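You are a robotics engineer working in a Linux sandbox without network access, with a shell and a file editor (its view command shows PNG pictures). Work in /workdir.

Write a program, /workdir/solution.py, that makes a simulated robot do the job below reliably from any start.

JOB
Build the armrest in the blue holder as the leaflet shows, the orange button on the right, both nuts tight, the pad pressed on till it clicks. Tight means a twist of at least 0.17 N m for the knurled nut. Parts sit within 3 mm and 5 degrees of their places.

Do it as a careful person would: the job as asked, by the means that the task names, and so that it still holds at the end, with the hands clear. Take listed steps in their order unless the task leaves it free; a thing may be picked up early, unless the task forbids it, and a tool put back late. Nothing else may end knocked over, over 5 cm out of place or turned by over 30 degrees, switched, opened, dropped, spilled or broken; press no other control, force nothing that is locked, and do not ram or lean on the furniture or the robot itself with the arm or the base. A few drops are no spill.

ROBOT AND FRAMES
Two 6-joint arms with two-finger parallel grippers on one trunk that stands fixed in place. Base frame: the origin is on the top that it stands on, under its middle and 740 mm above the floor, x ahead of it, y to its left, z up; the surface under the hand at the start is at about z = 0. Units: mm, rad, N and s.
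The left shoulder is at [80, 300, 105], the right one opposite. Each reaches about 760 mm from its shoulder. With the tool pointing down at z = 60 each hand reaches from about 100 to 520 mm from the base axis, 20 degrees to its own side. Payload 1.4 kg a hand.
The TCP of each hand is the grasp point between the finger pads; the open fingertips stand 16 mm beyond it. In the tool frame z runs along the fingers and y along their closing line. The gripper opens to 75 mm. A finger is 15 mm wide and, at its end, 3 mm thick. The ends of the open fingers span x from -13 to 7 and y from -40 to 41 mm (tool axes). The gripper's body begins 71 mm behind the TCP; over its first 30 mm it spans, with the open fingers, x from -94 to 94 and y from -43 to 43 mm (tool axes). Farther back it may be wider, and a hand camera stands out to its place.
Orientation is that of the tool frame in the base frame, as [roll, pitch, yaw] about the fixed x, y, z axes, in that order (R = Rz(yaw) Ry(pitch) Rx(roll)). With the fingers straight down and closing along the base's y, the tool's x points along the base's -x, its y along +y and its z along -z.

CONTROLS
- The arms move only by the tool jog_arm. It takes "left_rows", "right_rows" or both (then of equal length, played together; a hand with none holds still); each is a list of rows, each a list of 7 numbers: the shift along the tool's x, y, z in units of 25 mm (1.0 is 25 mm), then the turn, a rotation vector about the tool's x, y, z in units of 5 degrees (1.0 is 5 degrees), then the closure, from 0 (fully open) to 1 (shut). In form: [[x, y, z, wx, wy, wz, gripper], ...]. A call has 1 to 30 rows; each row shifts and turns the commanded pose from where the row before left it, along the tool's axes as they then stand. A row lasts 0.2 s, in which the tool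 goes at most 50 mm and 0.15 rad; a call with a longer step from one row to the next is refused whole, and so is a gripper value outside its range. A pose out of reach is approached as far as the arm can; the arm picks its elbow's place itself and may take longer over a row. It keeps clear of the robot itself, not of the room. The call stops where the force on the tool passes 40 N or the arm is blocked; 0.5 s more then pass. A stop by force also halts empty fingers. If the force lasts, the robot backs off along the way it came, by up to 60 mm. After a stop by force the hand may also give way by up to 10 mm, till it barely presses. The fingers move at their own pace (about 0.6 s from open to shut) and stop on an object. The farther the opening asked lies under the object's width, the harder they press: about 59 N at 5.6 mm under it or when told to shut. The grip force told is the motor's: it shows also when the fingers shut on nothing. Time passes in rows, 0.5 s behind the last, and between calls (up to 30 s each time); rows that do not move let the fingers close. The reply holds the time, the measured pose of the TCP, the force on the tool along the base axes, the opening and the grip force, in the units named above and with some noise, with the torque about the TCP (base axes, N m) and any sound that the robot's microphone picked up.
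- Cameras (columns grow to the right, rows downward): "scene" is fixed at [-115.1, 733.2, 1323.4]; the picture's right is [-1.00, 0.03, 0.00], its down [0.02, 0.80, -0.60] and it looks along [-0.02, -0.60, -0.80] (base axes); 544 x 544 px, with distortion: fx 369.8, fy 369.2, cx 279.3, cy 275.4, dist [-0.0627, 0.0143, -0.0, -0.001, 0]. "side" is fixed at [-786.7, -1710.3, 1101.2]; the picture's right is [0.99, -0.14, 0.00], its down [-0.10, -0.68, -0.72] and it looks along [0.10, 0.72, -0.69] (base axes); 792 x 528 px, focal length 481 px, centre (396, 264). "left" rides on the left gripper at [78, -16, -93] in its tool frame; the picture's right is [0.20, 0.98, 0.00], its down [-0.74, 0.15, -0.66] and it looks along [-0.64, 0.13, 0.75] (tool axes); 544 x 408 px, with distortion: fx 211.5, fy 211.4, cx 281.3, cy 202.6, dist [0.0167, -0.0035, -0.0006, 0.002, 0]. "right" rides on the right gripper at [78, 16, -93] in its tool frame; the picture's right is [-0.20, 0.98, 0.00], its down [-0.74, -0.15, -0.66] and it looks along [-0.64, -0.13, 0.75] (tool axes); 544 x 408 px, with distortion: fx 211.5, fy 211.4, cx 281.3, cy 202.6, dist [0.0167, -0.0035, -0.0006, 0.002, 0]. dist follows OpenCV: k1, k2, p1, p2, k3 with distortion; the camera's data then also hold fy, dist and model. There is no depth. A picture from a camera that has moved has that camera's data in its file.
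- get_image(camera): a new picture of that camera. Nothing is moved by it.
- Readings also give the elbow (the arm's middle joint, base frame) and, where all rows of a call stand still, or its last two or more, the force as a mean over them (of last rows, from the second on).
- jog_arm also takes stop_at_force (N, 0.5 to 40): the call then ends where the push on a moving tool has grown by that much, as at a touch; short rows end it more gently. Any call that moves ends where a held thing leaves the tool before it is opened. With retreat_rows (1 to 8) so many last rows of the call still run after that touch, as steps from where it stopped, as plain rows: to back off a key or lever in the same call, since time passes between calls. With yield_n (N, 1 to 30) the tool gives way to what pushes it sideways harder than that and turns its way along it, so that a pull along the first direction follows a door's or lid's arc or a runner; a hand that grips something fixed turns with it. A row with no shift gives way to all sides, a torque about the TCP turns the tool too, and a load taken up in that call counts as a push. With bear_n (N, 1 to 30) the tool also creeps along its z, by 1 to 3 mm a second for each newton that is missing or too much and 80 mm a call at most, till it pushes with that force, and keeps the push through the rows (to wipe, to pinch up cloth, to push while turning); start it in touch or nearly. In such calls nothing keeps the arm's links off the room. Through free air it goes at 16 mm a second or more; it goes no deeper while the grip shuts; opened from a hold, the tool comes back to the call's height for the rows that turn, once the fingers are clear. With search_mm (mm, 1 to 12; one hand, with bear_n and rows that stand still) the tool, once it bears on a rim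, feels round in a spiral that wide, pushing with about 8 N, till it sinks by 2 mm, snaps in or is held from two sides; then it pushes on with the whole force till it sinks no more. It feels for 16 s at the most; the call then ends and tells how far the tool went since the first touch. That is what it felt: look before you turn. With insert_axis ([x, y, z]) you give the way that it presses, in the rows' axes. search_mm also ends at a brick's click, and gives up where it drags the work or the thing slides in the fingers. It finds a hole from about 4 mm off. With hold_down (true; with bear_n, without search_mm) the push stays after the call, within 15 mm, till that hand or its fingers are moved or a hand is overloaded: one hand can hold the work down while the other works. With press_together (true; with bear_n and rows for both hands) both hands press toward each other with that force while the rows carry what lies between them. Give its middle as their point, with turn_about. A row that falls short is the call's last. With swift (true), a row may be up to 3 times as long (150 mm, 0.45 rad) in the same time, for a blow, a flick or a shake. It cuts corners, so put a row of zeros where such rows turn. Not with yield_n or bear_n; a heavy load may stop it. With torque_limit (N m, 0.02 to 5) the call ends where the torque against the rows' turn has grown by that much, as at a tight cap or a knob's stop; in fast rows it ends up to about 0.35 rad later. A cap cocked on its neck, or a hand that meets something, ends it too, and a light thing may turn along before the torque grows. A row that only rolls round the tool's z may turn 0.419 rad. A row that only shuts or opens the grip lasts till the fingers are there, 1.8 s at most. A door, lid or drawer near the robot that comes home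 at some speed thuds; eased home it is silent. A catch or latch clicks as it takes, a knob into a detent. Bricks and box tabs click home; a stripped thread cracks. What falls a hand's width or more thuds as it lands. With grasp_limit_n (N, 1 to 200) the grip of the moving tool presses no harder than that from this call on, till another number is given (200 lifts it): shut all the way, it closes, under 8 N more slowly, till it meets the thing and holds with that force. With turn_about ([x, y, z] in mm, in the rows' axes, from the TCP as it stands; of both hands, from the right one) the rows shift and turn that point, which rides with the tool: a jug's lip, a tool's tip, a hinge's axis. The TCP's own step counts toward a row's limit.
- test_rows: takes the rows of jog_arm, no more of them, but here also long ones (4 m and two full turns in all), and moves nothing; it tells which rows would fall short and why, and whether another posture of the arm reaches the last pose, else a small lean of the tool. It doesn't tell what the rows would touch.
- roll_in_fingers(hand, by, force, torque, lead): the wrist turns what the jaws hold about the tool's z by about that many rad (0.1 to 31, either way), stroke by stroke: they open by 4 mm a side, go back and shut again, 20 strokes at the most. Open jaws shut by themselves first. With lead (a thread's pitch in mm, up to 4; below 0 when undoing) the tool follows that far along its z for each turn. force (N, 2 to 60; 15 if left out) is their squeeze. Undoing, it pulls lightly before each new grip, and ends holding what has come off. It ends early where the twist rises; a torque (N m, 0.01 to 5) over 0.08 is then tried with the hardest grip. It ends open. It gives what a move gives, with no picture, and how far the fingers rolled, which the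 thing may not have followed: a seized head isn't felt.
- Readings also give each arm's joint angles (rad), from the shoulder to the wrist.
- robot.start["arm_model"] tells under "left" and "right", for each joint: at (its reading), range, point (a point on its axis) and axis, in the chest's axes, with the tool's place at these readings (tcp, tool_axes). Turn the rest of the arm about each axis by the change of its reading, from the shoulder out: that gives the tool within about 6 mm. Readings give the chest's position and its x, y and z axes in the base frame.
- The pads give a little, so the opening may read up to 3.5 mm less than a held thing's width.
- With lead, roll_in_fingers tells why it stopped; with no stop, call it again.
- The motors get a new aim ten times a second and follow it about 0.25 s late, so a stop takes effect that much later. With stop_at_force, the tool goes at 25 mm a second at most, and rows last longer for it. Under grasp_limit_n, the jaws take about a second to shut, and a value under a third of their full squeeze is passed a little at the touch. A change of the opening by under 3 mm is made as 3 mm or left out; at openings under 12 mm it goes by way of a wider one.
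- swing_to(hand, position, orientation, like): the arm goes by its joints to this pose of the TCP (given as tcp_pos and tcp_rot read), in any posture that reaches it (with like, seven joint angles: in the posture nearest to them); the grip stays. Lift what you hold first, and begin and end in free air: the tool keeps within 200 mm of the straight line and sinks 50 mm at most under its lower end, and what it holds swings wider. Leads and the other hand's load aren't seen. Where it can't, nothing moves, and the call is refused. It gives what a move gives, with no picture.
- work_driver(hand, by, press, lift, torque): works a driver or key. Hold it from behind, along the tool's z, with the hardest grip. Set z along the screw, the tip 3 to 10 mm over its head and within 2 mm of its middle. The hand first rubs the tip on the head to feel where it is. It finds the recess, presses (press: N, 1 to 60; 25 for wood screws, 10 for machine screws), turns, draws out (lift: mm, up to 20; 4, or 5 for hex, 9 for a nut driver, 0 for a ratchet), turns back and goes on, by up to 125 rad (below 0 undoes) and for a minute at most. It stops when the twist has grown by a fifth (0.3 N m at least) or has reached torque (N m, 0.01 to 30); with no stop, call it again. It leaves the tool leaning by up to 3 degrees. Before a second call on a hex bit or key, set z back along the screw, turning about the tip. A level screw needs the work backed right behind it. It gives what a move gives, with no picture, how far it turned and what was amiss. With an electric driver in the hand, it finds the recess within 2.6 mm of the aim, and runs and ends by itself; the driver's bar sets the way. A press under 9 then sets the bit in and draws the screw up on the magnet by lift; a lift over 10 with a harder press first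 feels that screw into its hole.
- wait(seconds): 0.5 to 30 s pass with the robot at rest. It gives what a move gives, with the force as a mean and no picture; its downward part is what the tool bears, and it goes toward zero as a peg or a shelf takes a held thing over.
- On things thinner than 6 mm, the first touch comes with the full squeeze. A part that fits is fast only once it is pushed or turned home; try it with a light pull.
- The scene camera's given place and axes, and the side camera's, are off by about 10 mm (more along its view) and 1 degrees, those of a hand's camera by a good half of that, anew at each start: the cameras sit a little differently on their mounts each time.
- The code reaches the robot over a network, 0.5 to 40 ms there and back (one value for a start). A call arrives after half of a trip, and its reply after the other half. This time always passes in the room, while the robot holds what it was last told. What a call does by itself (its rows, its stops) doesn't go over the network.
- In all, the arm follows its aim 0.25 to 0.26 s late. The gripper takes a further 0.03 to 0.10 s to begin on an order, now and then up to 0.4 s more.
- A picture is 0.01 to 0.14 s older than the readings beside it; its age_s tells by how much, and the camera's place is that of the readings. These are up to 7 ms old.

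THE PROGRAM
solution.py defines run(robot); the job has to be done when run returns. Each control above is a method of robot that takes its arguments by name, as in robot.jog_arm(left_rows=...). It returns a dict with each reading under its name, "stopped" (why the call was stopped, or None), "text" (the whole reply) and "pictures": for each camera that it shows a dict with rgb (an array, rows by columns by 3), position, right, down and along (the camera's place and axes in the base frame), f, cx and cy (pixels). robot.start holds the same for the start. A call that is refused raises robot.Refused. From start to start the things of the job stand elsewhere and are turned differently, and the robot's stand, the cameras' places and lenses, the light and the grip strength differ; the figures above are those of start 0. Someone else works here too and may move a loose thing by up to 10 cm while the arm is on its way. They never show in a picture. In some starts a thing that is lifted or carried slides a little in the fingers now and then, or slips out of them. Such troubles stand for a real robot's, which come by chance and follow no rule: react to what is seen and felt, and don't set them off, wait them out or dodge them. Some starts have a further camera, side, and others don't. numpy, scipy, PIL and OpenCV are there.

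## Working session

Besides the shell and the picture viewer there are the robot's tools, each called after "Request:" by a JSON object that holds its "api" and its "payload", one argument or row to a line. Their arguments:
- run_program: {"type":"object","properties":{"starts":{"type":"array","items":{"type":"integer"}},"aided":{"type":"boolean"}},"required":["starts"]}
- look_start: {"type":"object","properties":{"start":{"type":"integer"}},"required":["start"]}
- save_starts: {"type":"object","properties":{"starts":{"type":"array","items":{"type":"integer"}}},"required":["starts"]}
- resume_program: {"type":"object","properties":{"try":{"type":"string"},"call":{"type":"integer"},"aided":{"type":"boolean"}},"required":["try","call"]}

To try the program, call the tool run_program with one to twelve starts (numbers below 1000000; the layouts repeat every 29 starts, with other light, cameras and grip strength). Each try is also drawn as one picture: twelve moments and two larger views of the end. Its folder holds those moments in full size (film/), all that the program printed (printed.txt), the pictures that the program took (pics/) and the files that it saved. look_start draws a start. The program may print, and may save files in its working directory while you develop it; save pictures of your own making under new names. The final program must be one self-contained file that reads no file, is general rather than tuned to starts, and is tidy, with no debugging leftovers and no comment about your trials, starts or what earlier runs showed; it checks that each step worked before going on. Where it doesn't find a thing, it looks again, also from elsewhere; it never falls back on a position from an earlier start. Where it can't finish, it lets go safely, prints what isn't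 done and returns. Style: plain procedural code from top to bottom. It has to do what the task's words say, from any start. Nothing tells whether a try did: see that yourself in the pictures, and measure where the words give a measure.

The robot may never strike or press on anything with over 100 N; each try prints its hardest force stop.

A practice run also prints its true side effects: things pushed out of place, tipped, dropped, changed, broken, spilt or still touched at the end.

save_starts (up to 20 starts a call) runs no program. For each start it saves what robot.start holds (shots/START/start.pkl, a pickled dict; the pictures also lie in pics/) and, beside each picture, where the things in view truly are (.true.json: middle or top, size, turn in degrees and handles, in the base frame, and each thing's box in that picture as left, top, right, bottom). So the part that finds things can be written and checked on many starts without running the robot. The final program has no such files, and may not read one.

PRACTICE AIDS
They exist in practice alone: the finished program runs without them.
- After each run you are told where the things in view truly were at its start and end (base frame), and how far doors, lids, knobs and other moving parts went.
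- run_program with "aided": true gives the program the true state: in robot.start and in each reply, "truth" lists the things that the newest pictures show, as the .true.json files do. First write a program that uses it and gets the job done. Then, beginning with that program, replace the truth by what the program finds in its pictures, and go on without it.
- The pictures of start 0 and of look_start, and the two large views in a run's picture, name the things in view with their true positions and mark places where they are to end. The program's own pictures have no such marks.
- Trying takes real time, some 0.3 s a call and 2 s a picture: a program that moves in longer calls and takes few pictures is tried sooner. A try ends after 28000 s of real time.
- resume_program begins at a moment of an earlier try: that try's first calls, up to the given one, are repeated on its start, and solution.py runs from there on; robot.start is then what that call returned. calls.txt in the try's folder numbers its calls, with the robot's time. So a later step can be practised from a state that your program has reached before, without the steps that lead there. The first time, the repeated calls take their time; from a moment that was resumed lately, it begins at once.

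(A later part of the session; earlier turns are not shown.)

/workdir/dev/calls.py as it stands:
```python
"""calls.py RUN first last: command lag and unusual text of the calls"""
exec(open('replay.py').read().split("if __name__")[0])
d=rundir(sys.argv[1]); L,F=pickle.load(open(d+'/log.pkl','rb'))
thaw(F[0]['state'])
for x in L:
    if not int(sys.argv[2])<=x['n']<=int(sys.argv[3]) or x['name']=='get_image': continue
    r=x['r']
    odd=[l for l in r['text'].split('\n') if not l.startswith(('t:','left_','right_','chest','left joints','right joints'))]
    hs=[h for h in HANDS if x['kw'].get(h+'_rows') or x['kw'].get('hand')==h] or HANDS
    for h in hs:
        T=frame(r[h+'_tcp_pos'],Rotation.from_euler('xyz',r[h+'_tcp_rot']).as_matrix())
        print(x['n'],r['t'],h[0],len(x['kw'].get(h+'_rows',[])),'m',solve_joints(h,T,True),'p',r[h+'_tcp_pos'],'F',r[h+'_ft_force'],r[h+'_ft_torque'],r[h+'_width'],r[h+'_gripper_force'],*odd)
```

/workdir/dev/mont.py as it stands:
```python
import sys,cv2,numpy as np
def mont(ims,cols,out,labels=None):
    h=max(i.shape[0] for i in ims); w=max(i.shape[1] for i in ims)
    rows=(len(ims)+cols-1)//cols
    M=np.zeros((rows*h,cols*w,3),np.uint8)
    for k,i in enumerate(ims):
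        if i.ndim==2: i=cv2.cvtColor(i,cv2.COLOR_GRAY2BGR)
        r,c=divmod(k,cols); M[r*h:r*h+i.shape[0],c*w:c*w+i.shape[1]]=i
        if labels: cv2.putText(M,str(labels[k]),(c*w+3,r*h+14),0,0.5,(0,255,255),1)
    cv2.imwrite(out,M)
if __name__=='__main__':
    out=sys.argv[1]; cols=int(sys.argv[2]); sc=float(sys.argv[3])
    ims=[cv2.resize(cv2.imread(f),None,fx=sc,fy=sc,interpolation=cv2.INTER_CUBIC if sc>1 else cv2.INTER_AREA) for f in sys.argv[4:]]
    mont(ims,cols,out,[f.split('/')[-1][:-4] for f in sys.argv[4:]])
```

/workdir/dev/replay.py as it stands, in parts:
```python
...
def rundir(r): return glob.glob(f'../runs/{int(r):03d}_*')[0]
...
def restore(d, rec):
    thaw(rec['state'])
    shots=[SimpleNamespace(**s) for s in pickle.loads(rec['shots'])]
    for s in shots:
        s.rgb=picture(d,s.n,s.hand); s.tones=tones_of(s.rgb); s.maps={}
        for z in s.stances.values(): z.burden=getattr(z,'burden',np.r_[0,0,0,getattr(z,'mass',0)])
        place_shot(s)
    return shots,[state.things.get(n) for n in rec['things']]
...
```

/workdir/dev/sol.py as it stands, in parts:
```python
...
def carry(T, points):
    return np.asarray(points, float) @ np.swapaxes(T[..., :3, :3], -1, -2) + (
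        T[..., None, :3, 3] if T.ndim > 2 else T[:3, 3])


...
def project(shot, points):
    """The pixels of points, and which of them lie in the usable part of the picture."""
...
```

```bash
cd /workdir/dev && python calls.py 17 131 194; python - <<'E'
exec(open('replay.py').read().split("if __name__")[0])
d=rundir(17); L,F=pickle.load(open(d+'/log.pkl','rb'))
ims=[]
for n in (124,142,154,184):
    shots,th=restore(d,[f for f in F if f['n']==n][-1]); s=shots[0]
    c=project(s,carry(th[1].pose,[[0,0,125]]))[0][0]
    ims.append(cv2.resize(cv2.getRectSubPix(s.rgb[:,:,::-1].copy(),(150,110),tuple(c)),None,fx=5,fy=5,interpolation=cv2.INTER_CUBIC))
mont(ims,2,'../view/a.png')
E
```

```text
131 164.6 r 2 m [ 0.78  0.01  1.35  1.08  1.01 -0.63] p [277.0, 5.6, 281.2] F [3.4, 3.6, 3.9] [-0.06, 0.07, 0.05] 39.7 59.2
134 166.0 r 4 m [ 0.78 -0.01  1.42  1.03  1.02 -0.63] p [275.5, 6.8, 269.7] F [5.4, 3.2, 3.2] [0.02, 0.12, 0.01] 39.7 59.3
137 167.6 r 5 m [ 0.79 -0.04  1.52  0.96  1.02 -0.62] p [274.8, 7.4, 253.3] F [5.9, 2.0, 3.2] [-0.06, 0.17, -0.05] 39.7 58.7
140 169.6 r 7 m [ 0.79 -0.11  1.65  0.85  1.02 -0.6 ] p [270.4, 5.6, 244.4] F [0.9, -1.4, 1.9] [-0.05, 0.25, -0.09] 39.7 58.7
143 170.8 r 2 m [ 0.78 -0.06  1.59  0.9   1.01 -0.62] p [276.6, 6.0, 242.6] F [-6.6, -2.1, -8.5] [0.01, -0.11, -0.18] 39.7 59.0
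146 173.0 r 8 m [ 0.78 -0.13  1.72  0.77  1.01 -0.58] p [271.4, 6.2, 233.3] F [1.1, -1.8, 10.9] [-0.69, 0.42, -0.07] 39.7 58.9
149 174.4 r 2 m [ 0.77 -0.1   1.68  0.81  1.   -0.6 ] p [275.7, 5.9, 234.3] F [-6.5, -3.4, -7.0] [0.07, -0.07, -0.08] 39.7 58.7
152 176.4 r 7 m [ 0.78 -0.16  1.76  0.73  1.   -0.57] p [270.3, 5.6, 233.2] F [2.4, -2.5, 10.7] [-0.63, 0.52, -0.06] 39.7 58.9
155 177.7 r 2 m [ 0.78 -0.12  1.71  0.78  1.   -0.59] p [272.6, 7.0, 235.0] F [-3.0, -4.4, -6.3] [0.2, 0.0, -0.1] 39.7 58.9
158 179.9 r 7 m [ 0.78 -0.18  1.8   0.68  0.99 -0.57] p [268.2, 5.7, 233.3] F [1.4, -3.0, 11.5] [-0.67, 0.53, -0.14] 39.7 59.0
161 181.2 r 2 m [ 0.76 -0.14  1.74  0.74  0.97 -0.6 ] p [272.7, 5.6, 234.5] F [-5.5, -2.1, -5.8] [0.25, 0.0, -0.19] 39.7 59.1
164 183.5 r 7 m [ 0.77 -0.2   1.83  0.65  0.96 -0.57] p [268.2, 5.5, 232.4] F [1.6, -3.2, 11.1] [-0.68, 0.54, -0.15] 39.7 58.8
167 184.8 r 2 m [ 0.75 -0.16  1.79  0.69  0.94 -0.59] p [272.8, 5.1, 233.4] F [-4.6, -2.5, -7.1] [0.16, 0.0, -0.11] 39.7 59.2
170 186.8 r 7 m [ 0.76 -0.22  1.88  0.59  0.95 -0.55] p [268.5, 5.0, 231.7] F [0.2, -3.2, 9.1] [-0.54, 0.41, -0.02] 39.7 57.7
173 188.0 r 2 m [ 0.74 -0.19  1.84  0.63  0.93 -0.57] p [272.8, 4.7, 232.6] F [-4.9, -2.8, -6.1] [0.17, -0.05, -0.1] 39.7 59.1
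176 190.0 r 7 m [ 0.74 -0.21  1.91  0.56  0.92 -0.55] p [271.0, 6.8, 222.0] F [-0.4, -4.8, 8.3] [-0.28, 0.4, -0.18] 39.7 59.1
179 191.8 r 5 m [ 0.73 -0.21  1.92  0.54  0.89 -0.55] p [272.4, 6.4, 221.4] F [-1.6, -3.3, 8.9] [-0.64, 0.33, -0.09] 39.7 59.0
182 193.7 r 5 m [ 0.73 -0.21  1.93  0.53  0.89 -0.55] p [271.7, 7.0, 221.1] F [0.1, -6.2, 9.7] [-0.32, 0.48, -0.13] 39.7 58.9
185 195.7 r 5 m [ 0.73 -0.21  1.94  0.52  0.9  -0.54] p [271.8, 7.0, 220.8] F [1.1, -6.3, 11.3] [-0.56, 0.43, -0.01] 39.7 58.9
188 197.3 r 5 m [ 0.72 -0.21  1.94  0.51  0.88 -0.54] p [274.3, 5.2, 221.0] F [-0.8, -2.6, 10.9] [-1.24, 0.36, -0.17] 39.7 58.3
191 198.8 r 5 m [ 0.72 -0.22  1.94  0.51  0.89 -0.54] p [273.6, 5.7, 220.9] F [1.4, -6.5, 10.2] [-0.96, 0.46, 0.0] 39.7 59.0
194 200.4 r 5 m [ 0.72 -0.21  1.94  0.51  0.89 -0.54] p [273.4, 5.9, 220.9] F [3.7, -6.8, 11.0] [-0.86, 0.55, 0.15] 39.7 59.3
```

View /workdir/view/a.png

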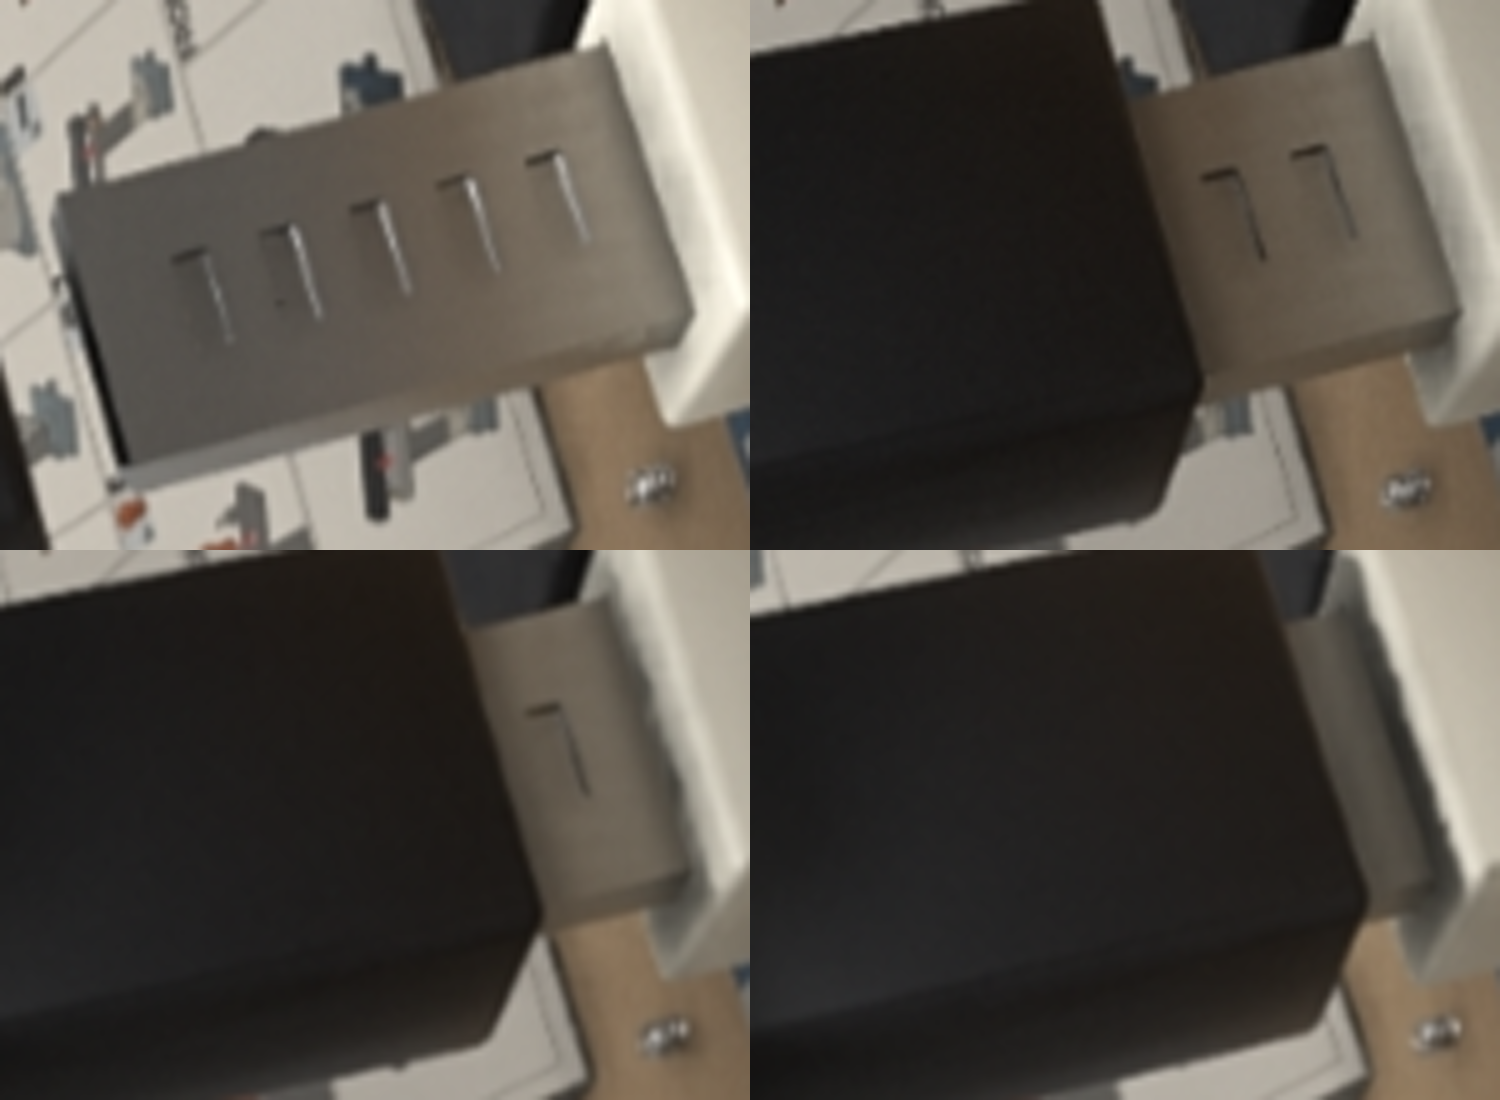

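```bash
cd /workdir; wc -l src/*.py dev/*.py; cat src/a_geo.py src/b_shapes.py src/c_parts.py
```

```text
   166 src/a_geo.py
    85 src/b_shapes.py
    46 src/c_parts.py
   276 src/d_arm.py
   277 src/e_see.py
   109 src/g_plan.py
    55 src/h_steer.py
   171 src/i_handle.py
   104 dev/b.py
    71 dev/base0.py
    15 dev/build.py
    12 dev/calls.py
    13 dev/cam.py
    22 dev/carve.py
    33 dev/carve2.py
    30 dev/dims.py
    38 dev/feas.py
    51 dev/fitdims.py
    51 dev/fitfinger.py
    68 dev/fitk.py
    17 dev/k0.py
    33 dev/kin.py
    25 dev/lay.py
    42 dev/lib.py
    14 dev/mont.py
    35 dev/replay.py
    76 dev/sfm.py
    19 dev/showclose.py
  1185 dev/sol.py
   665 dev/sol2.py
    48 dev/spy.py
     8 dev/t.py
    24 dev/t2.py
    16 dev/t3.py
    13 dev/truth.py
    52 dev/x_close.py
    24 dev/x_fine.py
    36 dev/x_phys.py
  4025 total
"""Builds the armrest in the blue holder, step by step as the leaflet shows.

The hand cameras calibrate the arms and find the parts by matching edge models.
Every part is then picked up, measured in the fingers and guided onto its seat.
Units are mm, rad, N and s; poses are 4 x 4 matrices in the base frame.
"""
import itertools
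from types import SimpleNamespace

import cv2
import numpy as np
from scipy.sparse.csgraph import dijkstra
from scipy.spatial import ConvexHull
from scipy.spatial.transform import Rotation

DEG = np.pi / 180
UP = np.array([0., 0., 1.])
HANDS = ("left", "right")
OTHER = {"left": "right", "right": "left"}

state = SimpleNamespace(robot=None, reading=None, arms={}, things={}, shots=[], rng=np.random.default_rng(0))


class Trouble(Exception):
    """A step did not go as planned."""


# ---------------------------------------------------------------- geometry

def turn(axis, angle):
    """Rotation matrices about the x (0), y (1) or z (2) axis."""
    angle = np.asarray(angle, float)
    i, j = (axis + 1) % 3, (axis + 2) % 3
    R = np.zeros(angle.shape + (3, 3))
    R[..., axis, axis] = 1
    R[..., i, i] = R[..., j, j] = np.cos(angle)
    R[..., j, i] = np.sin(angle)
    R[..., i, j] = -R[..., j, i]
    return R


def frame(p=(0, 0, 0), R=np.eye(3)):
    p = np.asarray(p, float)
    T = np.zeros(np.broadcast_shapes(p.shape[:-1], R.shape[:-2]) + (4, 4))
    T[..., :3, :3], T[..., :3, 3], T[..., 3, 3] = R, p, 1
    return T


def inverse(T):
    R = np.swapaxes(T[..., :3, :3], -1, -2)
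    return frame(-(R @ T[..., :3, 3:])[..., 0], R)


def carry(T, points):
    return np.asarray(points, float) @ np.swapaxes(T[..., :3, :3], -1, -2) + (
        T[..., None, :3, 3] if T.ndim > 2 else T[:3, 3])


def shifted(T, by):
    return frame(T[..., :3, 3] + by, T[..., :3, :3])


def nudged(T, d):
    """T shifted by d[:3] and turned by d[3:] about its own origin, both along the base axes."""
    return frame(T[:3, 3] + d[:3], Rotation.from_rotvec(d[3:]).as_matrix() @ T[:3, :3])


def gap(A, B):
    """The nudge that takes pose A to pose B."""
    return np.r_[B[:3, 3] - A[:3, 3], Rotation.from_matrix(B[:3, :3] @ A[:3, :3].T).as_rotvec()]


def unit(v):
    return v / np.maximum(np.linalg.norm(v, axis=-1, keepdims=True), 1e-9)


def norm(v):
    return np.linalg.norm(v, axis=-1)


def heading(T):
    return np.arctan2(T[1, 0], T[0, 0])


def pointing(yaw, lean, roll=0.):
    """Tool axes: fingers down, leaned towards the direction yaw, then rolled about themselves."""
    return turn(2, yaw) @ turn(1, np.pi - np.asarray(lean)) @ turn(2, roll)


# ---------------------------------------------------------------- arm kinematics

MIRROR = {"left": -1, "right": 1}
FOOT = {"left": np.array([60., 300., 105.]), "right": np.array([60., -300., 105.])}
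UPPER_ARM, FOREARM, WRIST, TOOL = 264., np.array([-60., 0., 245.]), 74., np.array([44., 0., 166.35])
LOWEST = np.array([-2.4, -1.3, .35, -1.5, .3, -2.0])
HIGHEST = np.array([2.4, 2.0, 2.85, 1.5, 2.84, 2.0])
LINK_MASS = (0., 1.47, .98, .47, .4, .7)

# What the readings leave out: joint offsets, sag under load, gear slack, and the seats of the camera and the arm.
OFFSET, SAG, SLACK, MOUNT, SEAT = (slice(i, i + 6) for i in range(0, 30, 6))
USUAL_ERRORS = np.r_[np.zeros(6), 0, .0009, .0005, .0085, .017, 0, -.0025, -.0008, -.0004, -.001, -.0014, -.0012, np.zeros(12)]
ERROR_SPREAD = np.r_[np.full(6, .04), 1e-5, .001, .002, .004, .005, 1e-5, np.full(6, .0006),
                     4, 4, 4, .007, .007, .007, 8, 5, 5, .015, .015, 1e-5]


def foot_of(hand, as_read):
    """Where the arm is mounted, as the robot's readings take it or as the cameras have found it."""
    return frame(FOOT[hand]) if as_read else nudged(frame(FOOT[hand]), state.arms[hand].errors[SEAT])


def linkage(hand, q, as_read=False):
    """A point on each joint's axis, the axes and the tool pose, for one or many sets of joint angles."""
    s, q, foot = MIRROR[hand], np.asarray(q, float), foot_of(hand, as_read)
    R = foot[:3, :3] @ turn(2, s * q[..., 0])
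    swing_axis, pitch_axis, shoulder = s * R[..., 2], R[..., 1], foot[:3, 3] + 20 * R[..., 0]
    R = R @ turn(1, q[..., 1])
    elbow = shoulder + UPPER_ARM * R[..., 2]
    R = R @ turn(1, q[..., 2])
    wrist = elbow + R @ FOREARM
    R = R @ turn(1, q[..., 3])
    centre, swivel_axis = wrist + WRIST * R[..., 2], s * R[..., 0]
    R = R @ turn(0, s * (q[..., 4] - np.pi / 2)) @ turn(2, s * q[..., 5])
    points = np.stack([foot[:3, 3] + 0 * shoulder, shoulder, elbow, wrist, centre, centre], -2)
    axes = np.stack([swing_axis, pitch_axis, pitch_axis, pitch_axis, swivel_axis, s * R[..., 2]], -2)
    return points, axes, frame(centre + R @ TOOL, R)


def solve_joints(hand, T, as_read=False):
    """Joint angles for one or many tool poses; NaN where the arm is too short."""
    T = inverse(foot_of(hand, as_read)) @ T
    s, R = MIRROR[hand], T[..., :3, :3]
    w = T[..., :3, 3] - R @ TOOL
    swing = np.arctan2(w[..., 1], w[..., 0])
    M = turn(2, -swing) @ R
    pitch = (np.arctan2(M[..., 0, 2], M[..., 2, 2]) + 1) % (2 * np.pi) - 1
    r, z = norm(w[..., :2]) - 20 - WRIST * np.sin(pitch), w[..., 2] - WRIST * np.cos(pitch)
    length = norm(FOREARM)
    cosine = (r * r + z * z - UPPER_ARM ** 2 - length ** 2) / (2 * UPPER_ARM * length)
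    bend = np.arccos(np.where(abs(cosine) <= 1, cosine, np.nan))
    shoulder = np.arctan2(r, z) - np.arctan2(length * np.sin(bend), UPPER_ARM + length * np.cos(bend))
    elbow = bend - np.arctan2(FOREARM[0], FOREARM[2])
    return np.stack([s * swing, shoulder, elbow, pitch - shoulder - elbow,
                     np.pi / 2 - s * np.arcsin(np.clip(M[..., 1, 2], -1, 1)),
                     s * np.arctan2(M[..., 1, 0], M[..., 1, 1])], -1)


def jacobian(hand, q, point):
    """How a point on the tool shifts and turns with each joint (6 x 6)."""
    points, axes, _ = linkage(hand, q)
    return np.c_[np.cross(axes, point - points), axes].T


def load_torque(hand, q, burden):
    """The torque (N m) on each joint from a burden: a mass (kg) times its place [x, y, z, 1] in the tool frame."""
    points, axes, T = linkage(hand, q)
    return (np.cross((T @ burden)[..., None, :3] - burden[3] * points, -9.81e-3 * UP) * axes).sum(-1)


def own_weight(hand, q, burden):
    """The torque (N m) that the weight of the arm and of its burden puts on each joint."""
    points, axes, T = linkage(hand, q)
    middles = (points + np.roll(points, -1, -2)) / 2
    middles[..., 5, :] = points[..., 5, :] + 80 * T[..., :3, 2]
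    mass = np.array(LINK_MASS)[:, None]
    beyond = np.flip(np.cumsum(np.flip(mass * middles, -2), -2), -2) - np.cumsum(mass[::-1], 0)[::-1] * points
    return (np.cross(beyond, -9.81e-3 * UP) * axes).sum(-1) + load_torque(hand, q, burden)


# ---------------------------------------------------------------- shapes

def block(x, y, z):
    """Corners of a box; a single number stands for a width that is centred on zero."""
    spans = [(-s / 2, s / 2) if np.isscalar(s) else s for s in (x, y, z)]
    return np.array(list(itertools.product(*spans)), float)


def circle(x, y, z, diameter, sides=20):
    a = np.arange(sides) * 2 * np.pi / sides
    return np.c_[x + diameter / 2 * np.cos(a), y + diameter / 2 * np.sin(a), z + 0 * a]


def peg(x, y, *levels):
    """Corners of an upright round piece, given as (height, diameter) levels."""
    return np.vstack([circle(x, y, z, diameter) for z, diameter in levels])


def oblong(x, y, z):
    return block(x, y, (z, z))[[0, 4, 6, 2]]


def rounded(x, y, z, radius):
    """Corners of a box from height zero to z whose edges are all rounded."""
    a, b = (angles.ravel() for angles in np.meshgrid(*[np.arange(4) * np.pi / 6] * 2))
    bulge = np.unique(np.c_[np.cos(a) * np.cos(b), np.cos(a) * np.sin(b), np.sin(a)].round(6), axis=0)
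    return np.vstack([corner + np.sign(corner) * (bulge - 1) * radius for corner in block(x, y, z)]) + UP * z / 2


def tube(x, y, z, radius):
    """Corners of a box from height zero to z whose upright edges are rounded."""
    corners = rounded(x, y, z, radius)
    return np.c_[corners[:, :2], np.where(corners[:, 2] > z / 2, z, 0)][abs(abs(corners[:, 2] - z / 2) - z / 2 + radius) < .01]


def bevelled(x, y, z, bevel):
    """Corners of a box whose top edges are cut off."""
    return np.vstack([block(x, y, (z[0], z[1] - bevel)), oblong(np.add(x, (bevel, -bevel)), np.add(y, (bevel, -bevel)), z[1])])


def facets(corners):
    """The planes of a convex piece and its edges, each with the normals of the faces on both sides."""
    hull = ConvexHull(corners)
    edges = []
    for i, (triangle, neighbours) in enumerate(zip(hull.simplices, hull.neighbors)):
        for k, j in enumerate(neighbours):
            if i < j and hull.equations[i, :3] @ hull.equations[j, :3] < .999:
                edges.append((*corners[np.delete(triangle, k)], hull.equations[i, :3], hull.equations[j, :3]))
    return np.unique(hull.equations.round(4), axis=0), edges


def depth(pieces, points):
    """How far the points lie outside the nearest convex piece (below zero: inside)."""
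    return np.min([(points @ planes[:, :3].T + planes[:, 3]).max(-1) for planes in pieces], 0)


def shape(*pieces, rims=(), spacing=5., edges_above=-np.inf, tilts=(), centre=None, **traits):
    """A solid of convex pieces, with points along its edges and along the rims of its holes."""
    solids, edges = zip(*map(facets, pieces))
    edges = sum(edges, [])
    for rim, side in rims:
        edges += [(a, b, side, side) for a, b in zip(rim, np.roll(rim, 1, 0))]
    rows = []
    for a, b, n1, n2 in edges:
        count = max(1, round(norm(b - a) / spacing))
        rows += [(a + (b - a) * (i + .5) / count, unit(b - a), n1, n2, np.full(3, norm(b - a) / count))
                 for i in range(count)]
    at, along, n1, n2, length = np.array(rows).transpose(1, 0, 2)
    on_rim = (n1 == n2).all(1)
    angles = (np.arange(8)[:, None, None] + .5) * np.pi / 4
    buried = (depth(solids, at + .4 * (np.cos(angles) * n1 + np.sin(angles) * np.cross(along, n1))) < 0).sum(0)
    sharp = on_rim | ((n1 * n2).sum(1) < .82)
    keep = (on_rim | np.where(sharp, (buried != 4) & (buried < 8), buried <= 4)) & (at[:, 2] > edges_above)
    corners = np.vstack(pieces)
    middle = (corners.min(0) + corners.max(0)) / 2
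    outline = np.vstack([corners, at[keep]])
    outline = outline[np.unique((outline / 12).round(), axis=0, return_index=True)[1]]
    rests = [turn(axis, angle * DEG) for axis, angle in [(0, 0), *tilts]]
    rests = [frame(-np.r_[(R @ middle)[:2], (corners @ R[2]).min()], R) for R in rests]
    return SimpleNamespace(pieces=solids, rests=rests, centre=middle if centre is None else np.array(centre, float),
                            corners=corners, middle=middle, reach=norm(corners - middle).max(), outline=outline,
                           at=at[keep], along=along[keep], n1=n1[keep], n2=n2[keep], sharp=sharp[keep],
                           length=length[keep, 0], **traits)


# ---------------------------------------------------------------- the things on the table

def site(point, axis, width, bite, dislike=0.):
    """A place to grip: the fingers close along that axis, and the point lies bite mm beyond the TCP."""
    return SimpleNamespace(point=np.array(point, float), axis=axis, width=width, bite=bite, dislike=dislike)


STUD_X, BUTTON_X, HEAD_TOP, STUD_TOP = 75., 47., 101., 135.
ROUND = 24
SHAPES = {
    "holder": shape(block((-26.5, 134), 95, (0, 11.7)), bevelled((-20, -4), (-41, 41), (11.7, 42), 2),
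                    *[bevelled((-4, 30), y, (11.7, 42), 2) for y in ((25.7, 41), (-41, -25.7))],
                    *[peg(x, 0, (11.7, 7.8), (23.3, 7.8), (26, 4.4)) for x in (60, 100)],
                    *[block((43, 66.5), y, (0, 7.8)) for y in ((47.5, 70), (-70, -47.5))], spins=1),
    "bracket": shape(block((3, 120), 50, (0, 6)), block(6, 50, (0, 48)),
                     np.vstack([block(6, 40, (48, 163)), oblong(2.5, 36.5, 165)]),
                     rims=[(circle(x, 0, 6, 9.5), UP) for x in (60, 100)], spins=1, mass=.55, centre=(28, 0, 44), tilts=[(0, 90), (0, -90), (1, -90)],
                     sites=[site((0, 0, z), 0, 6, 2) for z in (75, 110, 145)]),
    "sleeve": shape(rounded(54, 24, 40, 2), spacing=4, spins=2, mass=.04, tilts=[(0, 90), (1, 90)],
                    rims=[(oblong(40.7, 6.6, z), side * UP) for z, side in ((40, 1), (0, -1))],
                    sites=[site((x, 0, 22), 1, 24, 5, abs(x) / 50) for x in (-10, 0, 10)] + [site((0, 0, 22), 0, 54, 8, .3)]),
    "column": shape(tube(56, 26, 95, 3), block(176, 40, (95, HEAD_TOP)),
                    *[peg(x, 0, (HEAD_TOP, 13.8), (121, 13.8)) for x in (STUD_X, -STUD_X)],
                    *[peg(x, 0, (121, 5.5), (133.7, 5.5), (STUD_TOP, 4)) for x in (STUD_X, -STUD_X)],
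                    rims=[(circle(BUTTON_X, 0, z, 21.3), side * UP) for z, side in ((HEAD_TOP, 1), (95, -1))],
                    spins=1, mass=.15, centre=(0, 0, 65), tilts=[(0, 85.7), (0, -85.7)],
                    sites=[site((0, 0, 98), 1, 40, 3, .3)] + [site((0, 0, z), axis, width, bite, abs(z - 65) / 40)
                           for z in (45, 65) for axis, width, bite in ((1, 26, 4), (0, 56, 7))]),
    "button": shape(peg(0, 0, (0, 14), (2.8, 20), (22, 20)), peg(0, 0, (22, 28), (30, 28)),
                    peg(0, 0, (30, 6), (35.3, 6), (37.2, 3.8)), spacing=3, spins=ROUND, mass=.015,
                    tilts=[(0, 78.5), (0, 162)],
                    sites=[site((0, 0, 27), 1, 28, 11)]),
    "spring": shape(peg(0, 0, (0, 10.8), (11.5, 10.8)), spacing=3, spins=ROUND, mass=.002, tilts=[(0, 90)],
                    sites=[site((0, 0, 8.5), 1, 10.8, 12.5)]),
    "cover": shape(block(183, 47, (0, 26)), rims=[(circle(x, 0, 26, 7.6), UP) for x in (STUD_X, -STUD_X)],
                   spins=2, mass=.06, tilts=[(0, 90)], sites=[site((0, 0, 15), 1, 47, 6)]),
    "nut": shape(peg(0, 0, (0, 21.8), (11, 21.8)), spacing=3, spins=ROUND, mass=.02, tilts=[(0, 90)],
                 rims=[(circle(0, 0, z, 6.5), side * UP) for z, side in ((11, 1), (0, -1))],
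                 sites=[site((0, 0, 7.5), 1, 21.8, 11.5)]),
    "pad": shape(rounded(215, 58, 31, 4.7), spins=2, mass=.1, tilts=[(0, 90)], sites=[site((0, 0, 17), 1, 58, 6)]),
    "stand": shape(block(120, 70, (0, 11.7)), block(38.5, 5, (11.7, 31)), spins=2),
    "board": shape(block(210, 50, (0, 8)), spins=2),
    "leaflet": shape(block(420, 193, (0, 265)), spins=1),
}
```

```bash
cd /workdir; cat src/d_arm.py src/h_steer.py
```

```text
# ---------------------------------------------------------------- the robot's own body

FULL_OPENING = 75.
FINGER_LEVELS = ((15.6, (-6.7, 5), (0, 2.9)), (-11.6, (-30.4, 5.4), (.9, 7.4)), (-38, (-54.6, 5.5), (2.6, 18.3)),
                 (-54, (-92, 6), (3, 26)))
FINGER = [np.vstack([oblong(x, y, z) for z, x, y in pair]) for pair in zip(FINGER_LEVELS, FINGER_LEVELS[1:])]
FINGERS = {side: shape(*[piece * (1, side, 1) for piece in FINGER], spacing=3, edges_above=-34) for side in (1, -1)}
FINGER_BALLS = np.array([(x, thick / 2, z, thick / 2) for z, back, thick in (
    (14.2, -8, 3), (9, -12.5, 4), (2, -18.5, 5.2), (-7, -26.5, 6.8), (-18, -36, 10), (-30, -47, 15), (-43, -68, 21))
    for x in np.linspace(back + thick / 2, 5.4 - thick / 2, 3 + (z < 0))])
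BODY_BALLS = np.array([(x, y, -72, 18) for x in (-80, -57, -33, -10) for y in (-32, -11, 11, 32)]
                      + [(-44, 0, z, 38) for z in (-110, -140, -170)]
                      + [(x, 0, -122 + x / 6, 14) for x in (0, 22, 44, 66)], float)
LINK_RADII = (52., 46., 42.)
PARKED = np.array([-.9, -.4, 1.3, 1.2, 1.57, 0.])
FIXTURES = [np.array([[*FOOT[hand][:2], z, 62] for z in (0, 50, 100)]) for hand in HANDS] + [
    np.array([[0, 0, z, 60 if z == 0 else 32] for z in range(0, 900, 40)], float)]


def hand_balls(hand, opening):
    """Spheres (x, y, z, radius in tool axes) that stand for the gripper and its camera."""
    finger = FINGER_BALLS + (0, opening / 2, 0, 0)
    return np.vstack([finger, finger * (1, -1, 1, 1), BODY_BALLS, (86, 18 * MIRROR[hand], -104, 22)])


def arm_balls(hand, q, opening):
    """Centres and radii of the spheres that stand for a whole arm, for one or many sets of joint angles."""
    points, _, T = linkage(hand, q)
    balls, share = hand_balls(hand, opening), np.linspace(0, 1, 7)[1:, None]
    links = [points[..., None, i, :] * (1 - part) + points[..., None, i + 1, :] * part
             for i, part in ((1, share), (2, share), (3, share[2::3]))]
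    return (np.concatenate([carry(T, balls[:, :3])] + links, -2),
            np.r_[balls[:, 3], np.repeat(LINK_RADII, (6, 6, 2))])


def room_to(things, centres, radii):
    """The distance of each sphere from the nearest of the things and from the table."""
    room = centres[..., 2] - radii
    radii = np.broadcast_to(radii, room.shape)
    for thing in things:
        local = carry(inverse(thing.pose), centres)
        near = norm(local - thing.shape.middle) < thing.shape.reach + radii + 40
        if near.any():
            room[near] = np.minimum(room[near], depth(thing.shape.pieces, local[near]) - radii[near])
    return room


def room_between(centres, radii, balls):
    """The least distance between each set of spheres and some fixed spheres."""
    squares = (centres ** 2).sum(-1)[..., None] - 2 * centres @ balls[:, :3].T + (balls[:, :3] ** 2).sum(-1)
    return (np.sqrt(np.maximum(squares, 0)) - balls[:, 3] - radii[:, None]).min((-1, -2))


def standing(*but):
    """The things that have been found and that no hand holds."""
    return [thing for thing in state.things.values() if thing.hand is None and not any(thing is b for b in but)]


def robot_room(hand, centres, radii, other_q=None):
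    """The distance of an arm's spheres from the mast, the arms' feet and the other arm."""
    other = state.arms[OTHER[hand]]
    balls = np.column_stack(arm_balls(other.hand, other.q if other_q is None else other_q, other.opening))
    return np.min([room_between(centres, radii, FIXTURES[2]),
                   room_between(centres, radii + 25, FIXTURES[HANDS.index(other.hand)]),
                   room_between(centres[..., :-14, :], radii[:-14], FIXTURES[HANDS.index(hand)]),
                   room_between(centres[..., 1::3, :], radii[1::3] + 25, balls[1::3])], 0)


def travel_room(hand, q):
    """The free room round the arm, and round what it holds, at each set of joint angles."""
    arm = state.arms[hand]
    centres, radii = arm_balls(hand, q, arm.opening)
    others = standing()
    room = np.minimum(room_to(others, centres, radii).min(-1), robot_room(hand, centres, radii))
    if arm.load:
        outline = carry(linkage(hand, q)[2] @ arm.load.pose, arm.load.shape.outline)
        other = state.arms[OTHER[hand]]
        balls = np.vstack(FIXTURES + [np.column_stack(arm_balls(other.hand, other.q, other.opening))[1::2]])
        room = np.min([room, room_to(others, outline, 0.).min(-1),
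                       room_between(outline, np.full(outline.shape[-2], 5.), balls)], 0)
    return room


# ---------------------------------------------------------------- calibration model

GEAR_PLAY = np.array([.0028, .001, .0012, .0012, .0016, .0012])


def true_angles(hand, motors, way, burden):
    """Where the links are when the motors read so and last went that way."""
    errors = state.arms[hand].errors
    return motors + errors[OFFSET] + errors[SAG] * own_weight(hand, motors, burden) + errors[SLACK] * way


def motor_angles(hand, q, way=0.):
    motors = q - state.arms[hand].errors[OFFSET]
    return motors + q - true_angles(hand, motors, way, state.arms[hand].burden)


def joint_margin(hand, q):
    """How far the motors stay from their limits (below zero: out of reach)."""
    motors = q - state.arms[hand].errors[OFFSET]
    return np.nan_to_num(np.minimum(motors - LOWEST, HIGHEST - motors).min(-1), nan=-1)


def note(reading):
    """Takes over a reply's readings."""
    state.reading = reading
    for hand, arm in state.arms.items():
        read = frame(reading[hand + "_tcp_pos"], Rotation.from_euler("xyz", reading[hand + "_tcp_rot"]).as_matrix())
        motors = solve_joints(hand, read, as_read=True)
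        arm.way = np.clip(arm.way + (motors - arm.motors) / GEAR_PLAY, -1, 1)
        arm.motors, arm.read, arm.opening = motors, read, reading[hand + "_width"]
        arm.q = true_angles(hand, motors, arm.way, arm.burden)
        arm.pose = linkage(hand, arm.q)[2]
    return reading


def connect(robot):
    state.robot = robot
    for hand in HANDS:
        state.arms[hand] = SimpleNamespace(hand=hand, errors=USUAL_ERRORS.copy(), motors=np.zeros(6), way=np.zeros(6),
                                           closure=0., load=None, burden=np.zeros(4), stance=None,
                                           lag=USUAL_LAG.copy(), lag_doubt=np.diag(LAG_SPREAD ** 2))
    note(robot.start)
    for arm in state.arms.values():
        arm.command, arm.way = arm.read, np.zeros(6)
        picture = robot.start["pictures"][arm.hand]
        arm.mount, arm.size = inverse(arm.read) @ camera_place(picture), picture["rgb"].shape
        arm.lens = np.array([[picture["f"], 0, picture["cx"]], [0, picture.get("fy", picture["f"]), picture["cy"]], [0, 0, 1]])
        arm.dist = np.array(picture.get("dist", np.zeros(5)), float)


# ---------------------------------------------------------------- moving

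# A soft joint rests away from its command by its friction, a bias and its give under the hand's weight and the load.
STIFFNESS = np.array([80., 80., 80., 10., 10., 10.])
LANDING_SPREAD = np.array([.0025, .004, .004, .0025, .0022, .0025])
USUAL_LAG = np.r_[.008, .012, .016, .016, .014, .012, np.zeros(6), .17, 1]
LAG_SPREAD = np.r_[np.full(6, .004), np.full(6, .004), .08, .4]
HAND_WEIGHT = np.array([0., 0., -40., 1.])


def lag_terms(hand, motors, ways):
    """What each of the arm's lag figures adds to the command, for the motors to get there going those ways."""
    sags = [-load_torque(hand, motors, burden) / STIFFNESS for burden in (HAND_WEIGHT, state.arms[hand].burden)]
    return np.concatenate([np.eye(6) * ways[..., None], np.eye(6) + 0 * ways[..., None], np.stack(sags, -1)], -1)


def learn_lag(hand, command, ways, moved):
    """Updates the lag figures from where the joints that were to move have come to rest."""
    arm, used = state.arms[hand], ways != 0
    terms = lag_terms(hand, arm.motors, ways)[used]
    seen = (command - arm.motors + .003 * ways * (moved * ways < .001))[used]
    fading = .04 * (np.arange(len(arm.lag)) < 12)
    lag = arm.lag + fading * (USUAL_LAG - arm.lag)
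    doubt = arm.lag_doubt + np.diag(fading * LAG_SPREAD ** 2)
    spread = terms @ doubt @ terms.T + np.diag((1.3 * LANDING_SPREAD[used]) ** 2)
    gain, most = doubt @ terms.T @ np.linalg.inv(spread), 2.5 * np.sqrt(np.diag(spread))
    arm.lag, arm.lag_doubt = lag + gain @ (seen - terms @ lag).clip(-most, most), doubt - gain @ terms @ doubt


def spaced(hand, start, waypoints, pace):
    """Motor angles, one set for each row, along straight lines in joint space through the waypoints."""
    path = []
    for last, goal in zip([start, *waypoints], waypoints):
        poses = linkage(hand, np.linspace(last, goal, 9), as_read=True)[2]
        steps = np.array([gap(a, b) for a, b in zip(poses, poses[1:])])
        count = int(8 * max(norm(steps[:, :3]).max() / 48, norm(steps[:, 3:]).max() / .145) / pace) + 1
        path += list(np.linspace(last, goal, count + 1)[1:])


def rows_for(hand, commands):
    """Rows that lead the commanded pose through the motor angles."""
    arm, rows = state.arms[hand], []
    path = spaced(hand, solve_joints(hand, arm.command, as_read=True), commands, 1.)
    for T in linkage(hand, path, as_read=True)[2]:
        step = inverse(arm.command) @ T
        shift, spin = step[:3, 3].round(1), Rotation.from_matrix(step[:3, :3]).as_rotvec().round(4)
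        arm.command = arm.command @ frame(shift, Rotation.from_rotvec(spin).as_matrix())
        rows.append([*shift / 25, *spin / (5 * DEG), arm.closure])
    return rows


def command_anew(hand):
    """Sets the commanded pose afresh, to hold the arm where it is, after rows that were not carried out."""
    arm = state.arms[hand]
    motors = (arm.motors + lag_terms(hand, arm.motors, np.zeros(6)) @ arm.lag).clip(LOWEST, HIGHEST)
    for T in (linkage(hand, motors, as_read=True)[2], arm.read):
        arm.command = T
        try:
            return note(state.robot.swing_to(hand=hand, position=list(T[:3, 3]), like=list(np.insert(motors, 2, 0)),
                                             orientation=list(Rotation.from_matrix(T[:3, :3]).as_euler("xyz"))))
        except state.robot.Refused:
            continue
    return None


def play(hand, rows, **options):
    """Sends the rows; returns why they were cut short, if they were."""
    for first in range(0, len(rows), 30):
        reply = note(state.robot.jog_arm(**{hand + "_rows": rows[first:first + 30]}, **options))
        if reply["stopped"] or "out of reach" in reply["text"]:
            command_anew(hand)
            return reply["stopped"] or "out of reach"
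    return None


def still(hand, count):
    return [[0.] * 6 + [state.arms[hand].closure]] * count


def drive(hand, path, free=True, push=0., **options):
    """Leads the motors along a path, each command ahead by the joint's lag; in free air that lag is learnt."""
    arm = state.arms[hand]
    trail = np.vstack([arm.motors, path])
    ways = np.sign(np.diff(trail, axis=0).round(4))
    pushing = load_torque(hand, path, np.array([0, 0, 8., 1])) / 9.81 / STIFFNESS * np.reshape(push, (-1, 1))
    commands = (path + pushing + lag_terms(hand, path, ways) @ arm.lag).clip(LOWEST - .03, HIGHEST + .03)
    stopped = play(hand, rows_for(hand, commands) + still(hand, 1), **options)
    if free and not stopped:
        learn_lag(hand, commands[-1], ways[-1] * (ways[-1] == ways[-2:][0]), (arm.motors - trail[-3:][0]))
    return stopped


def leg_is_free(hand, a, b, wanted):
    """Whether the straight line in joint space keeps the wanted room, or at least what its ends have."""
    count = int(abs(b - a).max() / .03) + 3
    room = travel_room(hand, np.linspace(a, b, count))
    away = np.linspace(0, abs(b - a).max(), count) * 40
    return (room >= np.minimum(wanted, np.minimum(room[0] - 1 + away, room[-1] - 1 + away[::-1]))).all()


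def route(hand, goal, wanted=22.):
    """Waypoints in joint space from the arm's place to the goal, clear of everything that is known."""
    start = state.arms[hand].q
    if leg_is_free(hand, start, goal, wanted):
        return [goal]
    ends = linkage(hand, np.array([start, goal]))[2]
    raised = [solve_joints(hand, shifted(T, UP * rise)) for T in ends for rise in (40, 90, 160)]
    tilted = [q - (0, back, 0, up, 0, 0) for q in (start, goal) for back, up in ((.15, 0), (.35, .1), (.6, .2))]
    spread = state.rng.normal(size=(160, 6)) * (.4, .35, .35, .35, .35, .5) - (0, .35, .1, .1, 0, 0)
    between = start + (goal - start) * state.rng.random((160, 1)) + spread * np.linspace(.3, 1.5, 160)[:, None]
    nodes = np.vstack([raised, tilted, between])
    nodes = nodes[joint_margin(hand, nodes) > .02]
    nodes = np.vstack([start, goal, nodes[travel_room(hand, nodes) > wanted][:70]])
    lengths = norm((nodes[:, None] - nodes) * (1.5, 1.5, 1.2, .8, .8, .5)) + .1
    checked = set()
    for _ in range(250):
        costs, before = dijkstra(lengths, indices=0, return_predecessors=True)
        if not np.isfinite(costs[1]):
            break
        path = [1]
        while path[0]:
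            path.insert(0, before[path[0]])
        for i, j in zip(path, path[1:]):
            if (i, j) not in checked and not leg_is_free(hand, nodes[i], nodes[j], wanted):
                lengths[i, j] = lengths[j, i] = np.inf
                break
            checked.add((i, j))
        else:
            return list(nodes[path[1:]])
    if wanted > 10:
        return route(hand, goal, wanted / 2)
    raise Trouble(f"no free way for the {hand} arm")


def travel(hand, q):
    """Moves the arm through free air to these joint angles."""
    arm = state.arms[hand]
    waypoints = [motor_angles(hand, waypoint) for waypoint in route(hand, q)]
    if drive(hand, spaced(hand, arm.motors, waypoints, .55 if arm.load else .85)):
        raise Trouble(f"the {hand} arm was stopped on its way")


# ---------------------------------------------------------------- fine moves

JOINT_SETS = np.array(list(itertools.product((0., 1.), repeat=6)))[1:]


def glide(hand, by, about_point=None, step=9., **options):
    """Shifts and turns the tool by a nudge about a point, on a straight line."""
    arm = state.arms[hand]
    pivot = frame(arm.pose[:3, 3] if about_point is None else about_point)
    count = int(max(norm(by[:3]) / step, norm(by[3:]) / .09)) + 1
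    poses = [nudged(pivot, by * (i + 1) / count) @ inverse(pivot) @ arm.pose for i in range(count)]
    q = solve_joints(hand, np.array(poses))
    if joint_margin(hand, q).min() < .02:
        raise Trouble(f"the {hand} arm cannot reach that far")
    return drive(hand, motor_angles(hand, q, arm.way), **options)


def trim(hand, by, point, tolerance, **options):
    """Makes a small nudge with those joints alone that get nearest to it, since each one lands a little off."""
    arm = state.arms[hand]
    J, wanted = jacobian(hand, arm.q, point) / tolerance[:, None], by / tolerance
    chosen = J * JOINT_SETS[:, None]
    across = chosen.transpose(0, 2, 1)
    moves = np.linalg.solve(across @ chosen + np.eye(6) * 150, (across @ wanted)[..., None])[..., 0]
    costs = ((wanted - moves @ J.T) ** 2).sum(1) + JOINT_SETS @ ((J * LANDING_SPREAD) ** 2).sum(0)
    move = moves[costs.argmin()]
    slack = (np.sign(move) - arm.way) * abs(np.sign(move)) * arm.errors[SLACK]
    return drive(hand, (arm.motors + move - slack)[None], **options)


def steer(hand, goal, tolerance, tries=4):
    """Brings the tool to a pose close by, to within the tolerance (mm, rad) as far as the readings tell."""
    arm = state.arms[hand]
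    for _ in range(tries):
        error = gap(arm.pose, goal)
        if (abs(error) < tolerance).all():
            return
        if glide(hand, error) if norm(error[:3]) > 7 else trim(hand, error, arm.pose[:3, 3], tolerance):
            raise Trouble(f"the {hand} hand met something")


def set_fingers(hand, opening, **options):
    """Opens or shuts the fingers; returns the width between them."""
    arm = state.arms[hand]
    arm.closure = float(np.clip(1 - opening / FULL_OPENING, 0, 1))
    play(hand, still(hand, 1), **options)
    return arm.opening


def park(hand):
    """Takes the arm out of the way."""
    if abs(state.arms[hand].q - PARKED).max() > .15:
        travel(hand, PARKED)
```

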